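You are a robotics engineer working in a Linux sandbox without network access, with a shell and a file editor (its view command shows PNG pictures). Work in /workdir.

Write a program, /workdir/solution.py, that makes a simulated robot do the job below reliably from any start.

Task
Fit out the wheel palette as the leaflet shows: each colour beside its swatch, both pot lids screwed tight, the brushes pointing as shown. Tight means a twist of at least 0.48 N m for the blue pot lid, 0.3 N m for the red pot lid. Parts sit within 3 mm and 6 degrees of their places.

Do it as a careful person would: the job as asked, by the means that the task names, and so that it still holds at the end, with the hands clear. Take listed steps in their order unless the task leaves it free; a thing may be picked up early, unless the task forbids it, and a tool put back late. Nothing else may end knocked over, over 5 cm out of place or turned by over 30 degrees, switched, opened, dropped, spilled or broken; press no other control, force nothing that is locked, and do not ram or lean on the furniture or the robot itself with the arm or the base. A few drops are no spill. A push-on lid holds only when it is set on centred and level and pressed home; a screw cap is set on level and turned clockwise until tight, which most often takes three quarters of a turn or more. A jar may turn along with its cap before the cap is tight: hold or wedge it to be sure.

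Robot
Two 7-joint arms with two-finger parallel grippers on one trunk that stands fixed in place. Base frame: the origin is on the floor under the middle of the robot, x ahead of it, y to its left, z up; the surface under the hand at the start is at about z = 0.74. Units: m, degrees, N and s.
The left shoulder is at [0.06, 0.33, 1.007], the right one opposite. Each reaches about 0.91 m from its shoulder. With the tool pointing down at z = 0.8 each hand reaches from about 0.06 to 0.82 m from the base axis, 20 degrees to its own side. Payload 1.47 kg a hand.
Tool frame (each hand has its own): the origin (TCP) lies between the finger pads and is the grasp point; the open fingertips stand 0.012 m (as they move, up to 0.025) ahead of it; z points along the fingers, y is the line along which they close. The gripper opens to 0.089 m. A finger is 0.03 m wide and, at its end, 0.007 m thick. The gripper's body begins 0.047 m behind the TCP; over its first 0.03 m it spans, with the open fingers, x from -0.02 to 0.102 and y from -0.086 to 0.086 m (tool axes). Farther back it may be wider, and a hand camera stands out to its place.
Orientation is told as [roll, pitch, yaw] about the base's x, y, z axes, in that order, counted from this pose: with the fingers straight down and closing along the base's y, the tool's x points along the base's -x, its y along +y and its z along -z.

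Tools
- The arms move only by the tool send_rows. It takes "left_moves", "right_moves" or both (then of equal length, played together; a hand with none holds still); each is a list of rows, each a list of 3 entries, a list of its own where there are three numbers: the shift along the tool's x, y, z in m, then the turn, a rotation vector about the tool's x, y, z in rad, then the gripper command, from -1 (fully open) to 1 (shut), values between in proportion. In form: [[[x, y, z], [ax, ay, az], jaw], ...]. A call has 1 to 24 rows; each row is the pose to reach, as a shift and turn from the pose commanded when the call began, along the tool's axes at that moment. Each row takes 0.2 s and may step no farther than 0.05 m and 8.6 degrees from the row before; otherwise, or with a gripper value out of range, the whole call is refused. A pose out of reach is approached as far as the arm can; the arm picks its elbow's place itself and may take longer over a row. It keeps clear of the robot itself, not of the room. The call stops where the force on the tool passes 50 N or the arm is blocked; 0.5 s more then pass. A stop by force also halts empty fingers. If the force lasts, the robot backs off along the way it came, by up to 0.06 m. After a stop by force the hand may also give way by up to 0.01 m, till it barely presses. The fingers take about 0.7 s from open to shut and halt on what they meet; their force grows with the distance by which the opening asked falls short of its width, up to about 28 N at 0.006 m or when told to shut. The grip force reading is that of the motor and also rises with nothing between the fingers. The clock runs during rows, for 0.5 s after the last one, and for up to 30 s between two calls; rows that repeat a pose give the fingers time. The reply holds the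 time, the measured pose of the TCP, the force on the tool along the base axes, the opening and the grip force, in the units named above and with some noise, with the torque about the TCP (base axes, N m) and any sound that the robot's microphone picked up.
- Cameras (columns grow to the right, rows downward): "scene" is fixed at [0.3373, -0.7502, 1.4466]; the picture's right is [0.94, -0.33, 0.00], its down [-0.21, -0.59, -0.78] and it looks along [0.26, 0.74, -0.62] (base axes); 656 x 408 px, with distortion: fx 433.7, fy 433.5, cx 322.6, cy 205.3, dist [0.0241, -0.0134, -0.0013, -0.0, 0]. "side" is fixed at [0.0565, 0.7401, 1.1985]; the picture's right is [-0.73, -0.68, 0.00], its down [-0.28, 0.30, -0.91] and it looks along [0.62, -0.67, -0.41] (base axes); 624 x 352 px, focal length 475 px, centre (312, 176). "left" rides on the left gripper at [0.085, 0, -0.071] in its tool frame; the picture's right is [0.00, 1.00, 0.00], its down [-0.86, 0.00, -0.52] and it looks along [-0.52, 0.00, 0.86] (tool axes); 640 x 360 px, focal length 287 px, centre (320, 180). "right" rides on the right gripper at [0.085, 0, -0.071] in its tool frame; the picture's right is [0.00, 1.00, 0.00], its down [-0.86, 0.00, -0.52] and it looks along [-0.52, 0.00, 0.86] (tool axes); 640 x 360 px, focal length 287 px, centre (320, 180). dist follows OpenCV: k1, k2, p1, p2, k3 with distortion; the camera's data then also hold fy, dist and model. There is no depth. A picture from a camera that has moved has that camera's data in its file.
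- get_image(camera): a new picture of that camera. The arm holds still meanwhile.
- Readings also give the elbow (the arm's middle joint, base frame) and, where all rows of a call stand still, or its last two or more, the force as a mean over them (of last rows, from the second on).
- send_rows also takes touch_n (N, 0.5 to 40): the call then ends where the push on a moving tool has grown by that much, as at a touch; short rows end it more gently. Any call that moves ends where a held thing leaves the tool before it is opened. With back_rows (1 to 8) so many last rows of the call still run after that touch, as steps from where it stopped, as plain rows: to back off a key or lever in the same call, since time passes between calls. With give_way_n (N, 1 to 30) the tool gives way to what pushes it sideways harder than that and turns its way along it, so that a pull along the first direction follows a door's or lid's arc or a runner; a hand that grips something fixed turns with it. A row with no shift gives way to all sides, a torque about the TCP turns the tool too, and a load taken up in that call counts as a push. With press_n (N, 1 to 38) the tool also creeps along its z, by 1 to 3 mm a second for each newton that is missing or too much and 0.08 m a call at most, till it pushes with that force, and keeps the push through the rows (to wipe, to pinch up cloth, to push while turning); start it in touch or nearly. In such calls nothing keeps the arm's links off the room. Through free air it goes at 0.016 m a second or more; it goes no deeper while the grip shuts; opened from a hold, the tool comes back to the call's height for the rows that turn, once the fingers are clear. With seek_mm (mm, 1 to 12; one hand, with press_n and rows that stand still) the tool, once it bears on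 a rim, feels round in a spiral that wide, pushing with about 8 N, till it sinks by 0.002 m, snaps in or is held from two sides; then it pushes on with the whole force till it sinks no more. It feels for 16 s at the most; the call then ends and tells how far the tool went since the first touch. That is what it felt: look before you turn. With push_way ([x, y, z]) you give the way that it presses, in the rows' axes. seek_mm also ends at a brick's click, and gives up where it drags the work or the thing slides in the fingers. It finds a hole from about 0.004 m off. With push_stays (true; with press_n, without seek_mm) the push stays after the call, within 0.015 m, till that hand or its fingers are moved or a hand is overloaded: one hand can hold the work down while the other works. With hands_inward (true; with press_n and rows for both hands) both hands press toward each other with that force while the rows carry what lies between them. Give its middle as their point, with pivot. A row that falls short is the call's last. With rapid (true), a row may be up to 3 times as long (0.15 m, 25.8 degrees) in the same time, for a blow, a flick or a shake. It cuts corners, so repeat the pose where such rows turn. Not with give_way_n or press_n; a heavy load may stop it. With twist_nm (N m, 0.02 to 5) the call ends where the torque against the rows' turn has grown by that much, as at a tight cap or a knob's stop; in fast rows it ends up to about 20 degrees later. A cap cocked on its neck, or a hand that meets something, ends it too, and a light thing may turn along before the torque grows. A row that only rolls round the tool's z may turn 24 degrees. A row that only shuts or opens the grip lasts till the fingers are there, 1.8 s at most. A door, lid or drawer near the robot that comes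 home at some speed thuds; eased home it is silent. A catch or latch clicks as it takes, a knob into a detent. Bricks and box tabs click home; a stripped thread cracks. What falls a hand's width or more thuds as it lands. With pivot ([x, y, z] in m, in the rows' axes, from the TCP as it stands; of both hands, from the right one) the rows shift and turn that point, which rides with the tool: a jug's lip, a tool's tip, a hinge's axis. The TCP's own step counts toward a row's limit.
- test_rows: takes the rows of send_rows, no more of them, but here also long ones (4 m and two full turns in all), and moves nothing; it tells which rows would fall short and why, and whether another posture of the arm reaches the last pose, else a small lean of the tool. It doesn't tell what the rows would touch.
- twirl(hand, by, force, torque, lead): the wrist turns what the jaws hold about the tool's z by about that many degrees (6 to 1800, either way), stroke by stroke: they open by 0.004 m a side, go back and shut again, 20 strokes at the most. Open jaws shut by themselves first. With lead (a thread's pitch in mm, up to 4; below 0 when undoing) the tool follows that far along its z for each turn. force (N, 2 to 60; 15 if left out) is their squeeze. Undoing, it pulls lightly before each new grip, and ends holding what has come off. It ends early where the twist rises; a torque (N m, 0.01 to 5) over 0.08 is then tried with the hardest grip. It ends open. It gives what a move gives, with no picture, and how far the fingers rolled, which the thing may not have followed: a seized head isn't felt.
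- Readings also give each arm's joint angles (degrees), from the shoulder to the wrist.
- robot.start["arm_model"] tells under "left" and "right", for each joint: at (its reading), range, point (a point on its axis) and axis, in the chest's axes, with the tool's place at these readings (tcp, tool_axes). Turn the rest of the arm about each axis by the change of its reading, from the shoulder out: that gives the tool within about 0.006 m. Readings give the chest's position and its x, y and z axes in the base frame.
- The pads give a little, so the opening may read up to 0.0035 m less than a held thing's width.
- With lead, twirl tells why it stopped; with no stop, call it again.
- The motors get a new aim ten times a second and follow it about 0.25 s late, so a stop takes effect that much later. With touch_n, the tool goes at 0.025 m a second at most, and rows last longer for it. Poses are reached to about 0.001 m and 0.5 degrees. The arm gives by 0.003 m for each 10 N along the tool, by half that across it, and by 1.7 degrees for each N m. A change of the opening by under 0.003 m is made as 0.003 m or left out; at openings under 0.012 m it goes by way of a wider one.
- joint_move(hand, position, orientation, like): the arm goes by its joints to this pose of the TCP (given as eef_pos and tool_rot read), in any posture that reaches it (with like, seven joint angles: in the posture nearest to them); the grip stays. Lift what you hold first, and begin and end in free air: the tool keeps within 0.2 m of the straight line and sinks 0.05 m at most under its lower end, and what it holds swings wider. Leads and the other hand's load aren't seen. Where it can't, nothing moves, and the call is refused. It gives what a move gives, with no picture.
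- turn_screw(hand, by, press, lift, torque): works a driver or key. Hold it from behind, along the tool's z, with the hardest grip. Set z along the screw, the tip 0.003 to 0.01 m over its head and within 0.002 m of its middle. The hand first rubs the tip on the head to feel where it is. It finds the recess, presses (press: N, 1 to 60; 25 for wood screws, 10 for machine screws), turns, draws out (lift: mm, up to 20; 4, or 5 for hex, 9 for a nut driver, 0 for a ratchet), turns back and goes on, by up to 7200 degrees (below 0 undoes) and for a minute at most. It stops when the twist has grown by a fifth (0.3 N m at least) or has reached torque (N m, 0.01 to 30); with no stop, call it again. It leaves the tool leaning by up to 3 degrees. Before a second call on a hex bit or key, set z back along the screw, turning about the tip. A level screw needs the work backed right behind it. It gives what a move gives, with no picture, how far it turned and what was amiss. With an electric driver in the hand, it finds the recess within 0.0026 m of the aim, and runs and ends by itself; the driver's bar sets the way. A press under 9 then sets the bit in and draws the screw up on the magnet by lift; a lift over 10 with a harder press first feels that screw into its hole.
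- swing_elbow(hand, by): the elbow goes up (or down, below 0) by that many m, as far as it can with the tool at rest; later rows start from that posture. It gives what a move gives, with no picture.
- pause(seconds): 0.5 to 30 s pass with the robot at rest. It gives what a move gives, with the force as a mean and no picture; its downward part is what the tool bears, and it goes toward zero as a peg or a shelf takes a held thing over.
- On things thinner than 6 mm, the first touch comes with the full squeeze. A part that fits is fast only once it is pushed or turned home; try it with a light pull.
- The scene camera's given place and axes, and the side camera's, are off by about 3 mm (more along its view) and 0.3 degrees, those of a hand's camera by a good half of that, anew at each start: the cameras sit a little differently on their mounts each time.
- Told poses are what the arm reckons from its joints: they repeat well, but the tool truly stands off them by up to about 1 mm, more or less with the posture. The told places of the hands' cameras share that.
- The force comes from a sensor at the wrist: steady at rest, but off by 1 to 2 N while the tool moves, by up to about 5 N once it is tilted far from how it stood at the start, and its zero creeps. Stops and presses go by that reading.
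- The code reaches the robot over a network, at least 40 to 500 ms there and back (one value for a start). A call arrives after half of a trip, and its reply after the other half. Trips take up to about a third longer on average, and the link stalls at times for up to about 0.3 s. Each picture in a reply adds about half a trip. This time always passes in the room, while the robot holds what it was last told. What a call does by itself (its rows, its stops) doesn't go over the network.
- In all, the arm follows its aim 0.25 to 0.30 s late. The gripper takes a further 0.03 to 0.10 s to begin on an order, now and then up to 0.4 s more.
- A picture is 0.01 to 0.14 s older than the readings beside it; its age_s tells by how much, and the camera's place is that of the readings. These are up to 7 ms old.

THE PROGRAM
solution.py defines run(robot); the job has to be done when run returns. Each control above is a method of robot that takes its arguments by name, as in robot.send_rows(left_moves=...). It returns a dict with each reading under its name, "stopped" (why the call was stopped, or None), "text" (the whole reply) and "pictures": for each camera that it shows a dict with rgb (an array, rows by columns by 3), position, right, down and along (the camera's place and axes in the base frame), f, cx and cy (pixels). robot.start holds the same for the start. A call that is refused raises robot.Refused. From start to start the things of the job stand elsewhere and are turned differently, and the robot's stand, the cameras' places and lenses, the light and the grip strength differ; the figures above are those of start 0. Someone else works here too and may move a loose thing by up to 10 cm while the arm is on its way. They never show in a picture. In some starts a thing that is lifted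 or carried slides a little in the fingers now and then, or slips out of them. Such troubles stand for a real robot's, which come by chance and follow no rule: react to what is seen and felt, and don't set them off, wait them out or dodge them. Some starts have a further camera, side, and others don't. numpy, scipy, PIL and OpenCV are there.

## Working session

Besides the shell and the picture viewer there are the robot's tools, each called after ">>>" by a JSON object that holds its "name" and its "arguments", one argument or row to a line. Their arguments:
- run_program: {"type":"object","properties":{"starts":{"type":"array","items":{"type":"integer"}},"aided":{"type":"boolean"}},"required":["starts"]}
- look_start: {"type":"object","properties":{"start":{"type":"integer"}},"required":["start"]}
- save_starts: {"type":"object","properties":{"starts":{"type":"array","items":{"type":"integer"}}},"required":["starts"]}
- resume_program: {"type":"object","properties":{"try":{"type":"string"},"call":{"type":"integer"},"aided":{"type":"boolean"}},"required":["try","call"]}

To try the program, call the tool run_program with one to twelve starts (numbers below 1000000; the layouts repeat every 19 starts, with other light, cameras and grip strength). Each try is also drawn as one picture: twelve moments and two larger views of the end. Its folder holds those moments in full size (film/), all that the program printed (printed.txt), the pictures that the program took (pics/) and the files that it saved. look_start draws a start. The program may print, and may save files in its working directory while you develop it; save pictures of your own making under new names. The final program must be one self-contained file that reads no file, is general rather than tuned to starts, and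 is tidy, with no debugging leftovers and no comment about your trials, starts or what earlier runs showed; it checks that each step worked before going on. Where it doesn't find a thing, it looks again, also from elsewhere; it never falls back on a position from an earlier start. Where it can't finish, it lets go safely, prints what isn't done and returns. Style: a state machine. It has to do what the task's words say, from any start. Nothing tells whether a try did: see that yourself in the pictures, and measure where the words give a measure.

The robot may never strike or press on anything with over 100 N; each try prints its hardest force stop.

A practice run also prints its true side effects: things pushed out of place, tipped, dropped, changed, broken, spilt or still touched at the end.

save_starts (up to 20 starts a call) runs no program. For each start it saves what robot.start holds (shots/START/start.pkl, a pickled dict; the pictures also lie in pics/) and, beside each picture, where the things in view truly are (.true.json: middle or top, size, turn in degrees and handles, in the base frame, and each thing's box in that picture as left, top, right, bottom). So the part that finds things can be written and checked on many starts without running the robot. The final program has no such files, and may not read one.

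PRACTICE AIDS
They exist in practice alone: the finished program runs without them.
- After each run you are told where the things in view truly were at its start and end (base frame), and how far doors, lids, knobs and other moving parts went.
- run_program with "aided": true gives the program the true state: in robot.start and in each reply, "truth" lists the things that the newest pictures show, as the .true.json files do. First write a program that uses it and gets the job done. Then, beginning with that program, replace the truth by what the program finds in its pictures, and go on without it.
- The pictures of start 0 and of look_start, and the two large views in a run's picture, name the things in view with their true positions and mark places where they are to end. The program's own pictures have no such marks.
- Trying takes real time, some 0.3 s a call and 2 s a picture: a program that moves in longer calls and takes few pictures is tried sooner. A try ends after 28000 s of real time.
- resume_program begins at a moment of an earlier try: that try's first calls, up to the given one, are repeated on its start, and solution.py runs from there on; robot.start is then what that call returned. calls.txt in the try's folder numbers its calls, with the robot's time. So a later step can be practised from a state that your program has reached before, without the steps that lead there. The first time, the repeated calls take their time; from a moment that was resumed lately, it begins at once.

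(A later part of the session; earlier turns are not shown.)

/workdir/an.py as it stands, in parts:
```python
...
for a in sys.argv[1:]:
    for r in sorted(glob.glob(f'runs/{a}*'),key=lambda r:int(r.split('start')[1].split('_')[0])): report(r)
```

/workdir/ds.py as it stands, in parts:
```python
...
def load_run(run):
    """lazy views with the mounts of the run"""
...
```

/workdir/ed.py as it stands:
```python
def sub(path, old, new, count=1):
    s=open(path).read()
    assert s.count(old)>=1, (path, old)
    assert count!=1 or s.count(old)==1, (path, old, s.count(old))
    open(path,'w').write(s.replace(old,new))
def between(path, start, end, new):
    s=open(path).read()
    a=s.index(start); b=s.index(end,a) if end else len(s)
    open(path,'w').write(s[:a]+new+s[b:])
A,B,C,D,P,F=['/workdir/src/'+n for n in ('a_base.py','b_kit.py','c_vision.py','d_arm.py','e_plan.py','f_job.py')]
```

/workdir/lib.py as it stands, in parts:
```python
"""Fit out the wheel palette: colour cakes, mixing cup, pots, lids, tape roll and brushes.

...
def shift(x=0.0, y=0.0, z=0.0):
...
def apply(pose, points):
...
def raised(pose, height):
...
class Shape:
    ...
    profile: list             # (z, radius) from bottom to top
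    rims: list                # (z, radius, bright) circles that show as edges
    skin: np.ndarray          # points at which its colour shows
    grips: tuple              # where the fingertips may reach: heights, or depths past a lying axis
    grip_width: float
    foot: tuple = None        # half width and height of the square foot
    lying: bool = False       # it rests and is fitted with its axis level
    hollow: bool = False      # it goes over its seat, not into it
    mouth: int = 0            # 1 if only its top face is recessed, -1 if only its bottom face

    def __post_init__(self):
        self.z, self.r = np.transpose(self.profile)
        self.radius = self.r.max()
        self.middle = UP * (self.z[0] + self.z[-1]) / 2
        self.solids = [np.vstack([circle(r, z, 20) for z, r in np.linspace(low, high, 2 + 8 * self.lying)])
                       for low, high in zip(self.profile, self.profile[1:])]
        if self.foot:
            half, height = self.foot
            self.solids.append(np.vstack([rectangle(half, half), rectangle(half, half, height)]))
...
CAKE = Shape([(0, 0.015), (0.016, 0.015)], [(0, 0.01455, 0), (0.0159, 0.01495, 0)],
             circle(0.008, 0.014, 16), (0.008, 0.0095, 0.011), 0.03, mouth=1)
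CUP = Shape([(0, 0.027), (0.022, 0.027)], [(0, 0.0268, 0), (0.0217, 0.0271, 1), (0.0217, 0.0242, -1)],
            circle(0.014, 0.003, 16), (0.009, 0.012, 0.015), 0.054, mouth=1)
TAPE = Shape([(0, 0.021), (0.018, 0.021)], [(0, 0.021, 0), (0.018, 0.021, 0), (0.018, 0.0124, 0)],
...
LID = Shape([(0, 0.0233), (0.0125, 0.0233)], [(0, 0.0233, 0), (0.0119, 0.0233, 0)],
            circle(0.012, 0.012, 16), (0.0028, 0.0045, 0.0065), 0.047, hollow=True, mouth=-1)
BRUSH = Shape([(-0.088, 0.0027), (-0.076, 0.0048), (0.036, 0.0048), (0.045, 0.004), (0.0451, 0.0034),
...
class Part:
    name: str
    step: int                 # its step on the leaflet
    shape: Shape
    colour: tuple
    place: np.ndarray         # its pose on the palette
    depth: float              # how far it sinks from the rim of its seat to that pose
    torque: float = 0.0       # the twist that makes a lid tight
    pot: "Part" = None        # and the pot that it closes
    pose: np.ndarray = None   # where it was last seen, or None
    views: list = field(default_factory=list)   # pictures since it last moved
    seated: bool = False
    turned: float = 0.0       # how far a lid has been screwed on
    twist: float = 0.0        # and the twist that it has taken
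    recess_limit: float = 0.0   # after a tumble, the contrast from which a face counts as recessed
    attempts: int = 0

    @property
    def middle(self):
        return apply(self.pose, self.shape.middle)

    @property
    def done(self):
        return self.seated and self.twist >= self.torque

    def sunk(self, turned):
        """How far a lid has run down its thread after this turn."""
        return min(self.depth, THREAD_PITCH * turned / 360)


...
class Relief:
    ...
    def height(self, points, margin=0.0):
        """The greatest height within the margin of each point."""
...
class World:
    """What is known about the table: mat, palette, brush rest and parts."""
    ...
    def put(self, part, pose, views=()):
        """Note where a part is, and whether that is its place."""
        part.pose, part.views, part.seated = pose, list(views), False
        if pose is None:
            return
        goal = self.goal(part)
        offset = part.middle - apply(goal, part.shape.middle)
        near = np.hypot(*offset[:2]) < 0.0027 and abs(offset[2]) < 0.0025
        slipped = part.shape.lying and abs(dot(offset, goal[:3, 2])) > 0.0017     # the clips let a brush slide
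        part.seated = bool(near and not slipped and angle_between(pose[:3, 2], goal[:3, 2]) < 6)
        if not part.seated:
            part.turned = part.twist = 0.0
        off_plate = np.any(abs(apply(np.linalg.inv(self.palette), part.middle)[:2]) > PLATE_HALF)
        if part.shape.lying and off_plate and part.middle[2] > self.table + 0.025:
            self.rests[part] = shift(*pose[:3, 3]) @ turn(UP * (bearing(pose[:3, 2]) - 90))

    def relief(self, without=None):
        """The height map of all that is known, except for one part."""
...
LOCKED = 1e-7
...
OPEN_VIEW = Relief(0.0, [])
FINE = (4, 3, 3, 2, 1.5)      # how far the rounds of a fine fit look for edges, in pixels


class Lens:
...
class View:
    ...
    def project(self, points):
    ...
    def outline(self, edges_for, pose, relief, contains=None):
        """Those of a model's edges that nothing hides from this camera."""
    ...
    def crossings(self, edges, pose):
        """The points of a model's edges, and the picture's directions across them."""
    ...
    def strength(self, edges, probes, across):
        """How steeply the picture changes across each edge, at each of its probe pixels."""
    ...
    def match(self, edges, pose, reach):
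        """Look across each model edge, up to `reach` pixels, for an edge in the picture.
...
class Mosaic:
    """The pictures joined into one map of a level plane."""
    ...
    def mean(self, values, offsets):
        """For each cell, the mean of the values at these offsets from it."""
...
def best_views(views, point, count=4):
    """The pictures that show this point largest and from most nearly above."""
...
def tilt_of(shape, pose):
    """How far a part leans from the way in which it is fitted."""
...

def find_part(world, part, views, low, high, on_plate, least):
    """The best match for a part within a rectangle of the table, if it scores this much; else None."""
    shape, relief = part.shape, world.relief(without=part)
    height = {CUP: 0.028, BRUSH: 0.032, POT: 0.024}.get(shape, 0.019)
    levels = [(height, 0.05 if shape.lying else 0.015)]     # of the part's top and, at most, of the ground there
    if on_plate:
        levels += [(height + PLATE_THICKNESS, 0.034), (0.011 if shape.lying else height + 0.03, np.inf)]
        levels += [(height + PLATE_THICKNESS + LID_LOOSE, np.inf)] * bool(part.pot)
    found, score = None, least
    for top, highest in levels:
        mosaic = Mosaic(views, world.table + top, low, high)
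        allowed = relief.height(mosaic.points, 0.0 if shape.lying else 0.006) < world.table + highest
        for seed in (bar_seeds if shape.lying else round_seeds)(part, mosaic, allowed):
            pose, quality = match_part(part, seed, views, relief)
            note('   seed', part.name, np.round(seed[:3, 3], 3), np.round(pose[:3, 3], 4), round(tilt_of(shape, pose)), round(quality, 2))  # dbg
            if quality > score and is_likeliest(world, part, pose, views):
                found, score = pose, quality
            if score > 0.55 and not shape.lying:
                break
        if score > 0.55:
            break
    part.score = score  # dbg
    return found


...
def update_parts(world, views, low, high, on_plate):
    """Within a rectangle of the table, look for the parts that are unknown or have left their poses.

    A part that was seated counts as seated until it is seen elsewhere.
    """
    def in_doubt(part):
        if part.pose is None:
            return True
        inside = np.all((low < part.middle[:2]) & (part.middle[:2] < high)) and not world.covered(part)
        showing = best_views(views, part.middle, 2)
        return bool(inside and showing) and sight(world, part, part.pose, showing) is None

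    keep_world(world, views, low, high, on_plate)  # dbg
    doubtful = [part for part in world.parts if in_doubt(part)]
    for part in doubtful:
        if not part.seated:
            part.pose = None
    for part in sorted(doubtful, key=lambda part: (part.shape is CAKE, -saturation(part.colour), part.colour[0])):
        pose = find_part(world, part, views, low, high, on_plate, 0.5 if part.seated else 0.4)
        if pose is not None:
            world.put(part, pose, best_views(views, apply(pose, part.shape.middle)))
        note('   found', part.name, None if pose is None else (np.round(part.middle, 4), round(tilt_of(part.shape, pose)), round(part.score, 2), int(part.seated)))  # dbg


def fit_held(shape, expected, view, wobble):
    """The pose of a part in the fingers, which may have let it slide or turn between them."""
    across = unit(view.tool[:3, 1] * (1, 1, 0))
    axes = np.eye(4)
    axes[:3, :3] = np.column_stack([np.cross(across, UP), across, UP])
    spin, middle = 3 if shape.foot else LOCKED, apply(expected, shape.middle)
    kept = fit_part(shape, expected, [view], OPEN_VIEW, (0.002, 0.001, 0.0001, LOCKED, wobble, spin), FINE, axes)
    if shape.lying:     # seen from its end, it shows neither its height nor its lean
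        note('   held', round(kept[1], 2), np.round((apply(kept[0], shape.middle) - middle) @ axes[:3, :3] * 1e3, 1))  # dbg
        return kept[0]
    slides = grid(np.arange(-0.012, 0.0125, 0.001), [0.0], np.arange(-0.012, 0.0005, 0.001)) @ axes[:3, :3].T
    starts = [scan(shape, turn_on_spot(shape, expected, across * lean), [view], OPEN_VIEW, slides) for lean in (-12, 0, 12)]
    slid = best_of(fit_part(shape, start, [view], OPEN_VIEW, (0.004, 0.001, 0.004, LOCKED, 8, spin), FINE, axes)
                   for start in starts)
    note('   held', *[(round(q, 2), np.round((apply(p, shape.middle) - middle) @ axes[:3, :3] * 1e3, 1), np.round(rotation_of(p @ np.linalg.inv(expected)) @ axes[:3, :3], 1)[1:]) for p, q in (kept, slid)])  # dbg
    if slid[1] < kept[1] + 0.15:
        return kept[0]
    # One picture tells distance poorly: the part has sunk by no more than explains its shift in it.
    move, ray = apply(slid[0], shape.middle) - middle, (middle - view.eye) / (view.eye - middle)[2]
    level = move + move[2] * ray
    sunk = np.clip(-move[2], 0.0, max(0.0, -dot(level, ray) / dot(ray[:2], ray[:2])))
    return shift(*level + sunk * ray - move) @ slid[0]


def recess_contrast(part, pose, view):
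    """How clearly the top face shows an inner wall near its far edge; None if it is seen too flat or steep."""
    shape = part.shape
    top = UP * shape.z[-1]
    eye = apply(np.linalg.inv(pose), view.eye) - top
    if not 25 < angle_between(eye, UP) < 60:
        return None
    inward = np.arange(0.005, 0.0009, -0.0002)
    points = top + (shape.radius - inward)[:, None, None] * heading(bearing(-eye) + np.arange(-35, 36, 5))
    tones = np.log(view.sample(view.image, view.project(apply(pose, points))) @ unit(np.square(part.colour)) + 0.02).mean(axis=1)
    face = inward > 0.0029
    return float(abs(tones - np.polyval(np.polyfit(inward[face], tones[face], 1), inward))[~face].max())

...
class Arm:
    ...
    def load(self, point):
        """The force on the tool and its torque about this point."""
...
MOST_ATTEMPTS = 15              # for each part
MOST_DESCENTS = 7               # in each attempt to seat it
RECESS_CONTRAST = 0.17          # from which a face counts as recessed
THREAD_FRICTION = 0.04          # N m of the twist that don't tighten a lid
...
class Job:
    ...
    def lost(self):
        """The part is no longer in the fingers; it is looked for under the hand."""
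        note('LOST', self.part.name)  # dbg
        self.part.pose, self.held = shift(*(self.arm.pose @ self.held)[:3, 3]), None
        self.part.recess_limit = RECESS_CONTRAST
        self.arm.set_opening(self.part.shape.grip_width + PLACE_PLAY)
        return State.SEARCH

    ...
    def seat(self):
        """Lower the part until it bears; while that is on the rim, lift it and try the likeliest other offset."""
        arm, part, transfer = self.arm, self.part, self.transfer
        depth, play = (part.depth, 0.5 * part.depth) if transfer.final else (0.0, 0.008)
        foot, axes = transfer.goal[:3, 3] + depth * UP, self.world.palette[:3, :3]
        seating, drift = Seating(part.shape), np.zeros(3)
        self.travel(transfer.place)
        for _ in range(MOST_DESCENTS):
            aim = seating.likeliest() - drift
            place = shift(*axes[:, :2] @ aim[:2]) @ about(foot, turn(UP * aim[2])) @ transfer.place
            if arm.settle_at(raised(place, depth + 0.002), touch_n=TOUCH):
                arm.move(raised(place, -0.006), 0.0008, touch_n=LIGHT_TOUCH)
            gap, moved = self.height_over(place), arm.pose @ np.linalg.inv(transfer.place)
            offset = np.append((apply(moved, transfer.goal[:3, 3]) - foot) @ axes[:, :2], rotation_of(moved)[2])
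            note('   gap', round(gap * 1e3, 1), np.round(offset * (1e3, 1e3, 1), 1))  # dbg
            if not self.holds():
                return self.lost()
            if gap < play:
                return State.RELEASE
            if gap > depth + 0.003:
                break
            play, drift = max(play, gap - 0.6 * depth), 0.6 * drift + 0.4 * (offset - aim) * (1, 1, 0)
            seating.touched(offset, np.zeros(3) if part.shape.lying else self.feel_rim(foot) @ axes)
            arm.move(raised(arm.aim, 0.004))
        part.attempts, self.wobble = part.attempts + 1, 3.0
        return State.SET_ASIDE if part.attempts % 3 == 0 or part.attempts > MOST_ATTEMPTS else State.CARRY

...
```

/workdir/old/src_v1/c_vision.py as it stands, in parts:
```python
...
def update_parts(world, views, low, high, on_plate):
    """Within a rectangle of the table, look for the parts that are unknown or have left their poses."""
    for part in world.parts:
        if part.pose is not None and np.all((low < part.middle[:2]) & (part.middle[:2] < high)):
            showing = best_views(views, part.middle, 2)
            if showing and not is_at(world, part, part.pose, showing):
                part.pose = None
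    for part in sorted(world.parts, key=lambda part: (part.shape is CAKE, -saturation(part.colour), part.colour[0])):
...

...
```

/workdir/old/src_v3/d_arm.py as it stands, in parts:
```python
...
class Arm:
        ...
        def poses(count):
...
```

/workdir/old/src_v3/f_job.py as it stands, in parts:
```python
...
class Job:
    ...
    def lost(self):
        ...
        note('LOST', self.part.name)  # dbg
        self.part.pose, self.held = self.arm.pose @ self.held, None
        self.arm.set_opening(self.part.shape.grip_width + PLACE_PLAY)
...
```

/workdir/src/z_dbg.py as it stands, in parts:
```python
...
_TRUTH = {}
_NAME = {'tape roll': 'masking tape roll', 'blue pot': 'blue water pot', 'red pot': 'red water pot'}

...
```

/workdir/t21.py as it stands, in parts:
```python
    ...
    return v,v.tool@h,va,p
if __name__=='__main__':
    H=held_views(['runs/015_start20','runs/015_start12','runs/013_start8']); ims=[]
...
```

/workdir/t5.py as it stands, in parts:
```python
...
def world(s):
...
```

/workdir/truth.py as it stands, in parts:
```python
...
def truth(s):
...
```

```bash
cd /workdir && cat > e3.py <<'E'
from ed import *
sub(B,'''    mouth: int = 0            # 1 if only its top face is recessed, -1 if only its bottom face
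''','''    mouth: int = 0            # 1 if only its top face is recessed, -1 if only its bottom face
    wall: float = 0.0         # the thickness of the wall round that recess
''')
sub(B,"0.03, mouth=1)","0.03, mouth=1, wall=0.0015)")
sub(B,"0.054, mouth=1)","0.054, mouth=1, wall=0.0028)")
sub(B,"hollow=True, mouth=-1)","hollow=True, mouth=-1, wall=0.0032)")
sub(B,'''    views: list = field''','''    hint: np.ndarray = None   # where it was before it went missing
    views: list = field''')
sub(B,'''    def sunk(self, turned):''','''    def doubt(self):
        """Forget a loose part's pose; one that was seated counts as seated until it is seen elsewhere."""
        if self.pose is not None and not self.seated:
            self.hint, self.pose = self.pose, None

    def sunk(self, turned):''')
sub(C,"inward = np.arange(0.005, 0.0009, -0.0002)","inward = shape.wall + np.arange(0.0035, -0.0006, -0.0002)")
sub(C,"face = inward > 0.0029","face = inward > shape.wall + 0.0014")
sub(C,'''    """Within a rectangle of the table, look for the parts that are unknown or have left their poses.

    A part that was seated counts as seated until it is seen elsewhere.
    """
''','''    """Within a rectangle of the table, look for the parts that are unknown or have left their poses."""
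''')
sub(C,'''        if not part.seated:
            part.pose = None
''','''        part.doubt()
''')
sub(C,'''    found, score = None, least
    for top, highest in levels:
        mosaic = Mosaic(views, world.table + top, low, high)
        allowed = relief.height(mosaic.points, 0.0 if shape.lying else 0.006) < world.table + highest
        for seed in (bar_seeds if shape.lying else round_seeds)(part, mosaic, allowed):
''','''    found, score, hints = None, least, [] if part.hint is None else [part.hint]
    for top, highest in levels:
        mosaic = Mosaic(views, world.table + top, low, high)
        allowed = relief.height(mosaic.points, 0.0 if shape.lying else 0.006) < world.table + highest
        seeds, hints = (bar_seeds if shape.lying else round_seeds)(part, mosaic, allowed) + hints, []
        for seed in seeds:
''')
sub(C,"if slid[1] < kept[1] + 0.15:","if slid[1] < kept[1] + (0.04 if shape.foot else 0.15):")
sub(C,'''    spin, middle = 3 if shape.foot else LOCKED, apply(expected, shape.middle)''','''    spin, middle = 5 if shape.foot else LOCKED, apply(expected, shape.middle)''')
sub(F,'''            if not part.seated:
                part.pose = None
''','''            part.doubt()
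''')
sub(F,"self.part.pose, self.held = shift(*(self.arm.pose @ self.held)[:3, 3]), None","self.part.pose, self.held = self.arm.pose @ self.held, None")
sub(F,"RECESS_CONTRAST = 0.17 ","RECESS_CONTRAST = 0.15 ")
sub(F,"MOST_DESCENTS = 7 ","MOST_DESCENTS = 5 ")
sub(F,'''        part.attempts, self.wobble = part.attempts + 1, 3.0
''','''        if depth < gap < depth + 0.003:     # it hangs lower in the fingers than was thought
            self.held = np.linalg.inv(transfer.place) @ raised(transfer.place @ self.held, depth - gap)
        part.attempts, self.wobble = part.attempts + 1, 3.0
''')
E
python e3.py && python build.py --lib && cat > t32.py <<'E'
"""collects true and false candidates of the search, from the worlds of earlier runs"""
from ds import *
import lib,sys,time
NAME={'tape roll':'masking tape roll','blue pot':'blue water pot'}
def world_of(w):
    W=World(); W.palette=w['palette']; W.mat=w['mat']; P={p.name:p for p in W.parts}
    W.rests={P[n]:r for n,r in w['rests'].items()}
    for n,(pose,seated,turned) in w['parts'].items(): P[n].pose,P[n].seated,P[n].turned=pose,seated,turned
    return W,P
if __name__=='__main__':
  out=[]; orig=lib.match_part
  for run in sorted(sum((glob.glob(f'runs/{a}*') for a in sys.argv[1:]),[])):
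    get,ctx,L=load_run(run)
    try: WS=pickle.load(open(run+'/worlds.pkl','rb'))
    except FileNotFoundError: continue
    for i,w in enumerate(WS):
        if not w['on_plate']: continue
        W,P=world_of(w); name=ctx[w['last']-1].split(' ',1)[1]; p=P[name]
        if p.pose is not None or p.shape.lying: continue
        V=[get(k) for k in range(w['last']-w['count'],w['last'])]
        T=[v.truth[n] for v in V for n in [NAME.get(name,name.replace('cake','colour cake'))] if n in v.truth]
        if not T: continue
        def spy(part,seed,views,relief):
            pose,q=orig(part,seed,views,relief)
            if q>0.25: out.append(dict(run=run,i=i,name=name,pose=pose,q=q,err=np.linalg.norm(apply(pose,part.shape.middle)-T[-1]['centre']),tilt=T[-1]['tilt']))
            return pose,min(q,0.5)
        lib.match_part=spy
        if w['count']<6 or 'cup' in name and i%2: find_part(W,p,V,w['low'],w['high'],True,0.4)
    pickle.dump(out,open('v/cands.pkl','wb')); print(run,len(out),flush=True)
E
export OMP_NUM_THREADS=1 OPENBLAS_NUM_THREADS=1; time timeout 570 python t32.py 016 020_start11 020_start44 020_start23
```

```text
1851 lines
runs/020_start11 103
runs/020_start23 202
runs/020_start44 296
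real	3m26.258s
user	3m20.603s
sys	0m0.806s
```

```bash
cd /workdir && cat > t33.py <<'E'
from t32 import *
C=pickle.load(open('v/cands.pkl','rb')); runs={}; rows=[]
for c in C:
    if c['run'] not in runs: runs[c['run']]=load_run(c['run'])+(pickle.load(open(c['run']+'/worlds.pkl','rb')),{})
    get,ctx,L,WS,cache_=runs[c['run']]; w=WS[c['i']]; W,P=world_of(w); p=P[c['name']]; s=p.shape
    if c['i'] not in cache_: cache_.clear(); cache_[c['i']]=[get(k) for k in range(w['last']-w['count'],w['last'])]
    V=best_views(cache_[c['i']],apply(c['pose'],s.middle)); relief=W.relief(without=p)
    sup=[];al=[];per=[];n=0;nfull=0
    for v in V:
        e=v.outline(s.edges,c['pose'],relief,s.contains)
        if len(e)<9: continue
        pts,g,o,d=v.match(e,c['pose'],1.5); _,ac=v.crossings(e,c['pose']); px=v.project(pts)+o[:,None]*ac
        a=v.strength(e*(1,1,1,1,1,1,0),px[:,None],ac)[:,0]; b=v.strength(e*(1,1,1,1,1,1,0),px[:,None],ac[:,::-1]*(1,-1))[:,0]
        x=d*np.exp(-.5*(o/.9)**2); sup+=list(x); al+=list(x*np.exp(-.5*(b/(a+1e-6)/0.35)**2)); per.append(x.mean()); n+=len(e)
    if sup: rows.append((c['err']<0.004,c['q'],c['q']*np.mean(al)/np.mean(sup),len(per),n,min(per),c['name'],c['tilt'],round(tilt_of(s,c['pose'])),c['err']))
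pickle.dump(rows,open('v/rows.pkl','wb'))
for ok in(True,False):
    R=[r for r in rows if (r[0] and abs(min(r[7],180-r[7])-min(r[8],180-r[8]))<10 if ok else r[9]>0.03)]
    A=np.array([r[1:6] for r in R]); print(ok,len(R))
    for k,n in enumerate(('q','aligned','views','edges','worst')): print('  ',n,np.round(np.percentile(A[:,k],(0,5,25,50,75,95,100)),2))
    for r in sorted(R,key=lambda r:r[2] if ok else -r[2])[:10]: print('      ',np.round(r[1:6],2),*r[6:9])
E
export OMP_NUM_THREADS=1 OPENBLAS_NUM_THREADS=1; python t33.py
```

```text
True 83
   q [0.28 0.67 0.73 0.77 0.81 0.84 0.87]
   aligned [0.24 0.55 0.59 0.68 0.74 0.79 0.8 ]
   views [1. 3. 3. 3. 3. 3. 3.]
   edges [ 81.  177.3 183.  194.  237.  515.2 592. ]
   worst [0.28 0.54 0.68 0.72 0.8  0.85 0.88]
       [  0.28   0.24   3.   546.     0.28] mixing cup 90 89
       [  0.31   0.26   3.   546.     0.33] mixing cup 90 89
       [  0.56   0.44   3.   238.     0.53] grey cake 90 93
       [  0.56   0.44   3.   238.     0.53] grey cake 90 93
       [  0.71   0.55   3.   238.     0.66] brown cake 90 90
       [  0.71   0.55   3.   238.     0.65] brown cake 90 90
       [  0.71   0.55   3.   238.     0.65] brown cake 90 90
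       [  0.73   0.57   3.   238.     0.64] blue cake 90 89
       [  0.73   0.57   3.   237.     0.64] blue cake 90 89
       [  0.73   0.57   3.   237.     0.64] blue cake 90 89
False 207
   q [0.25 0.26 0.29 0.34 0.42 0.56 0.72]
   aligned [0.08 0.14 0.18 0.22 0.28 0.41 0.66]
   views [1. 1. 2. 2. 2. 4. 4.]
   edges [ 43.   62.3 122.  147.  213.5 498.7 572. ]
   worst [0.08 0.12 0.24 0.34 0.45 0.58 0.77]
       [ 0.72  0.66  1.   94.    0.77] mixing cup 90 43
       [  0.64   0.54   3.   188.     0.49] grey cake 0 20
       [  0.63   0.54   3.   188.     0.5 ] grey cake 0 20
       [  0.6   0.5   3.  201.    0.5] grey cake 180 29
       [  0.6   0.5   3.  201.    0.5] grey cake 180 29
       [  0.56   0.47   2.   131.     0.53] grey cake 180 29
       [  0.56   0.44   2.   131.     0.45] grey cake 180 25
       [ 0.51  0.42  1.   62.    0.57] blue cake 0 54
       [  0.56   0.41   2.   136.     0.45] grey cake 180 53
       [  0.51   0.41   2.   230.     0.12] mixing cup 90 50
```

```bash
cd /workdir && cat > e4.py <<'E'
from ed import *
sub(C,"            if score > 0.55 and not shape.lying:\n","            if score > CONVINCING and not shape.lying:\n")
sub(C,"        if score > 0.55:\n            break\n    part.score","        if score > CONVINCING:\n            break\n    part.score")
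sub(C,"FINE = (4, 3, 3, 2, 1.5)      # how far the rounds of a fine fit look for edges, in pixels\n","FINE = (4, 3, 3, 2, 1.5)      # how far the rounds of a fine fit look for edges, in pixels\nCONVINCING = 0.65             # the score of a match that ends a search\n")
E
python e4.py && python build.py
```

```text
1852 lines
```

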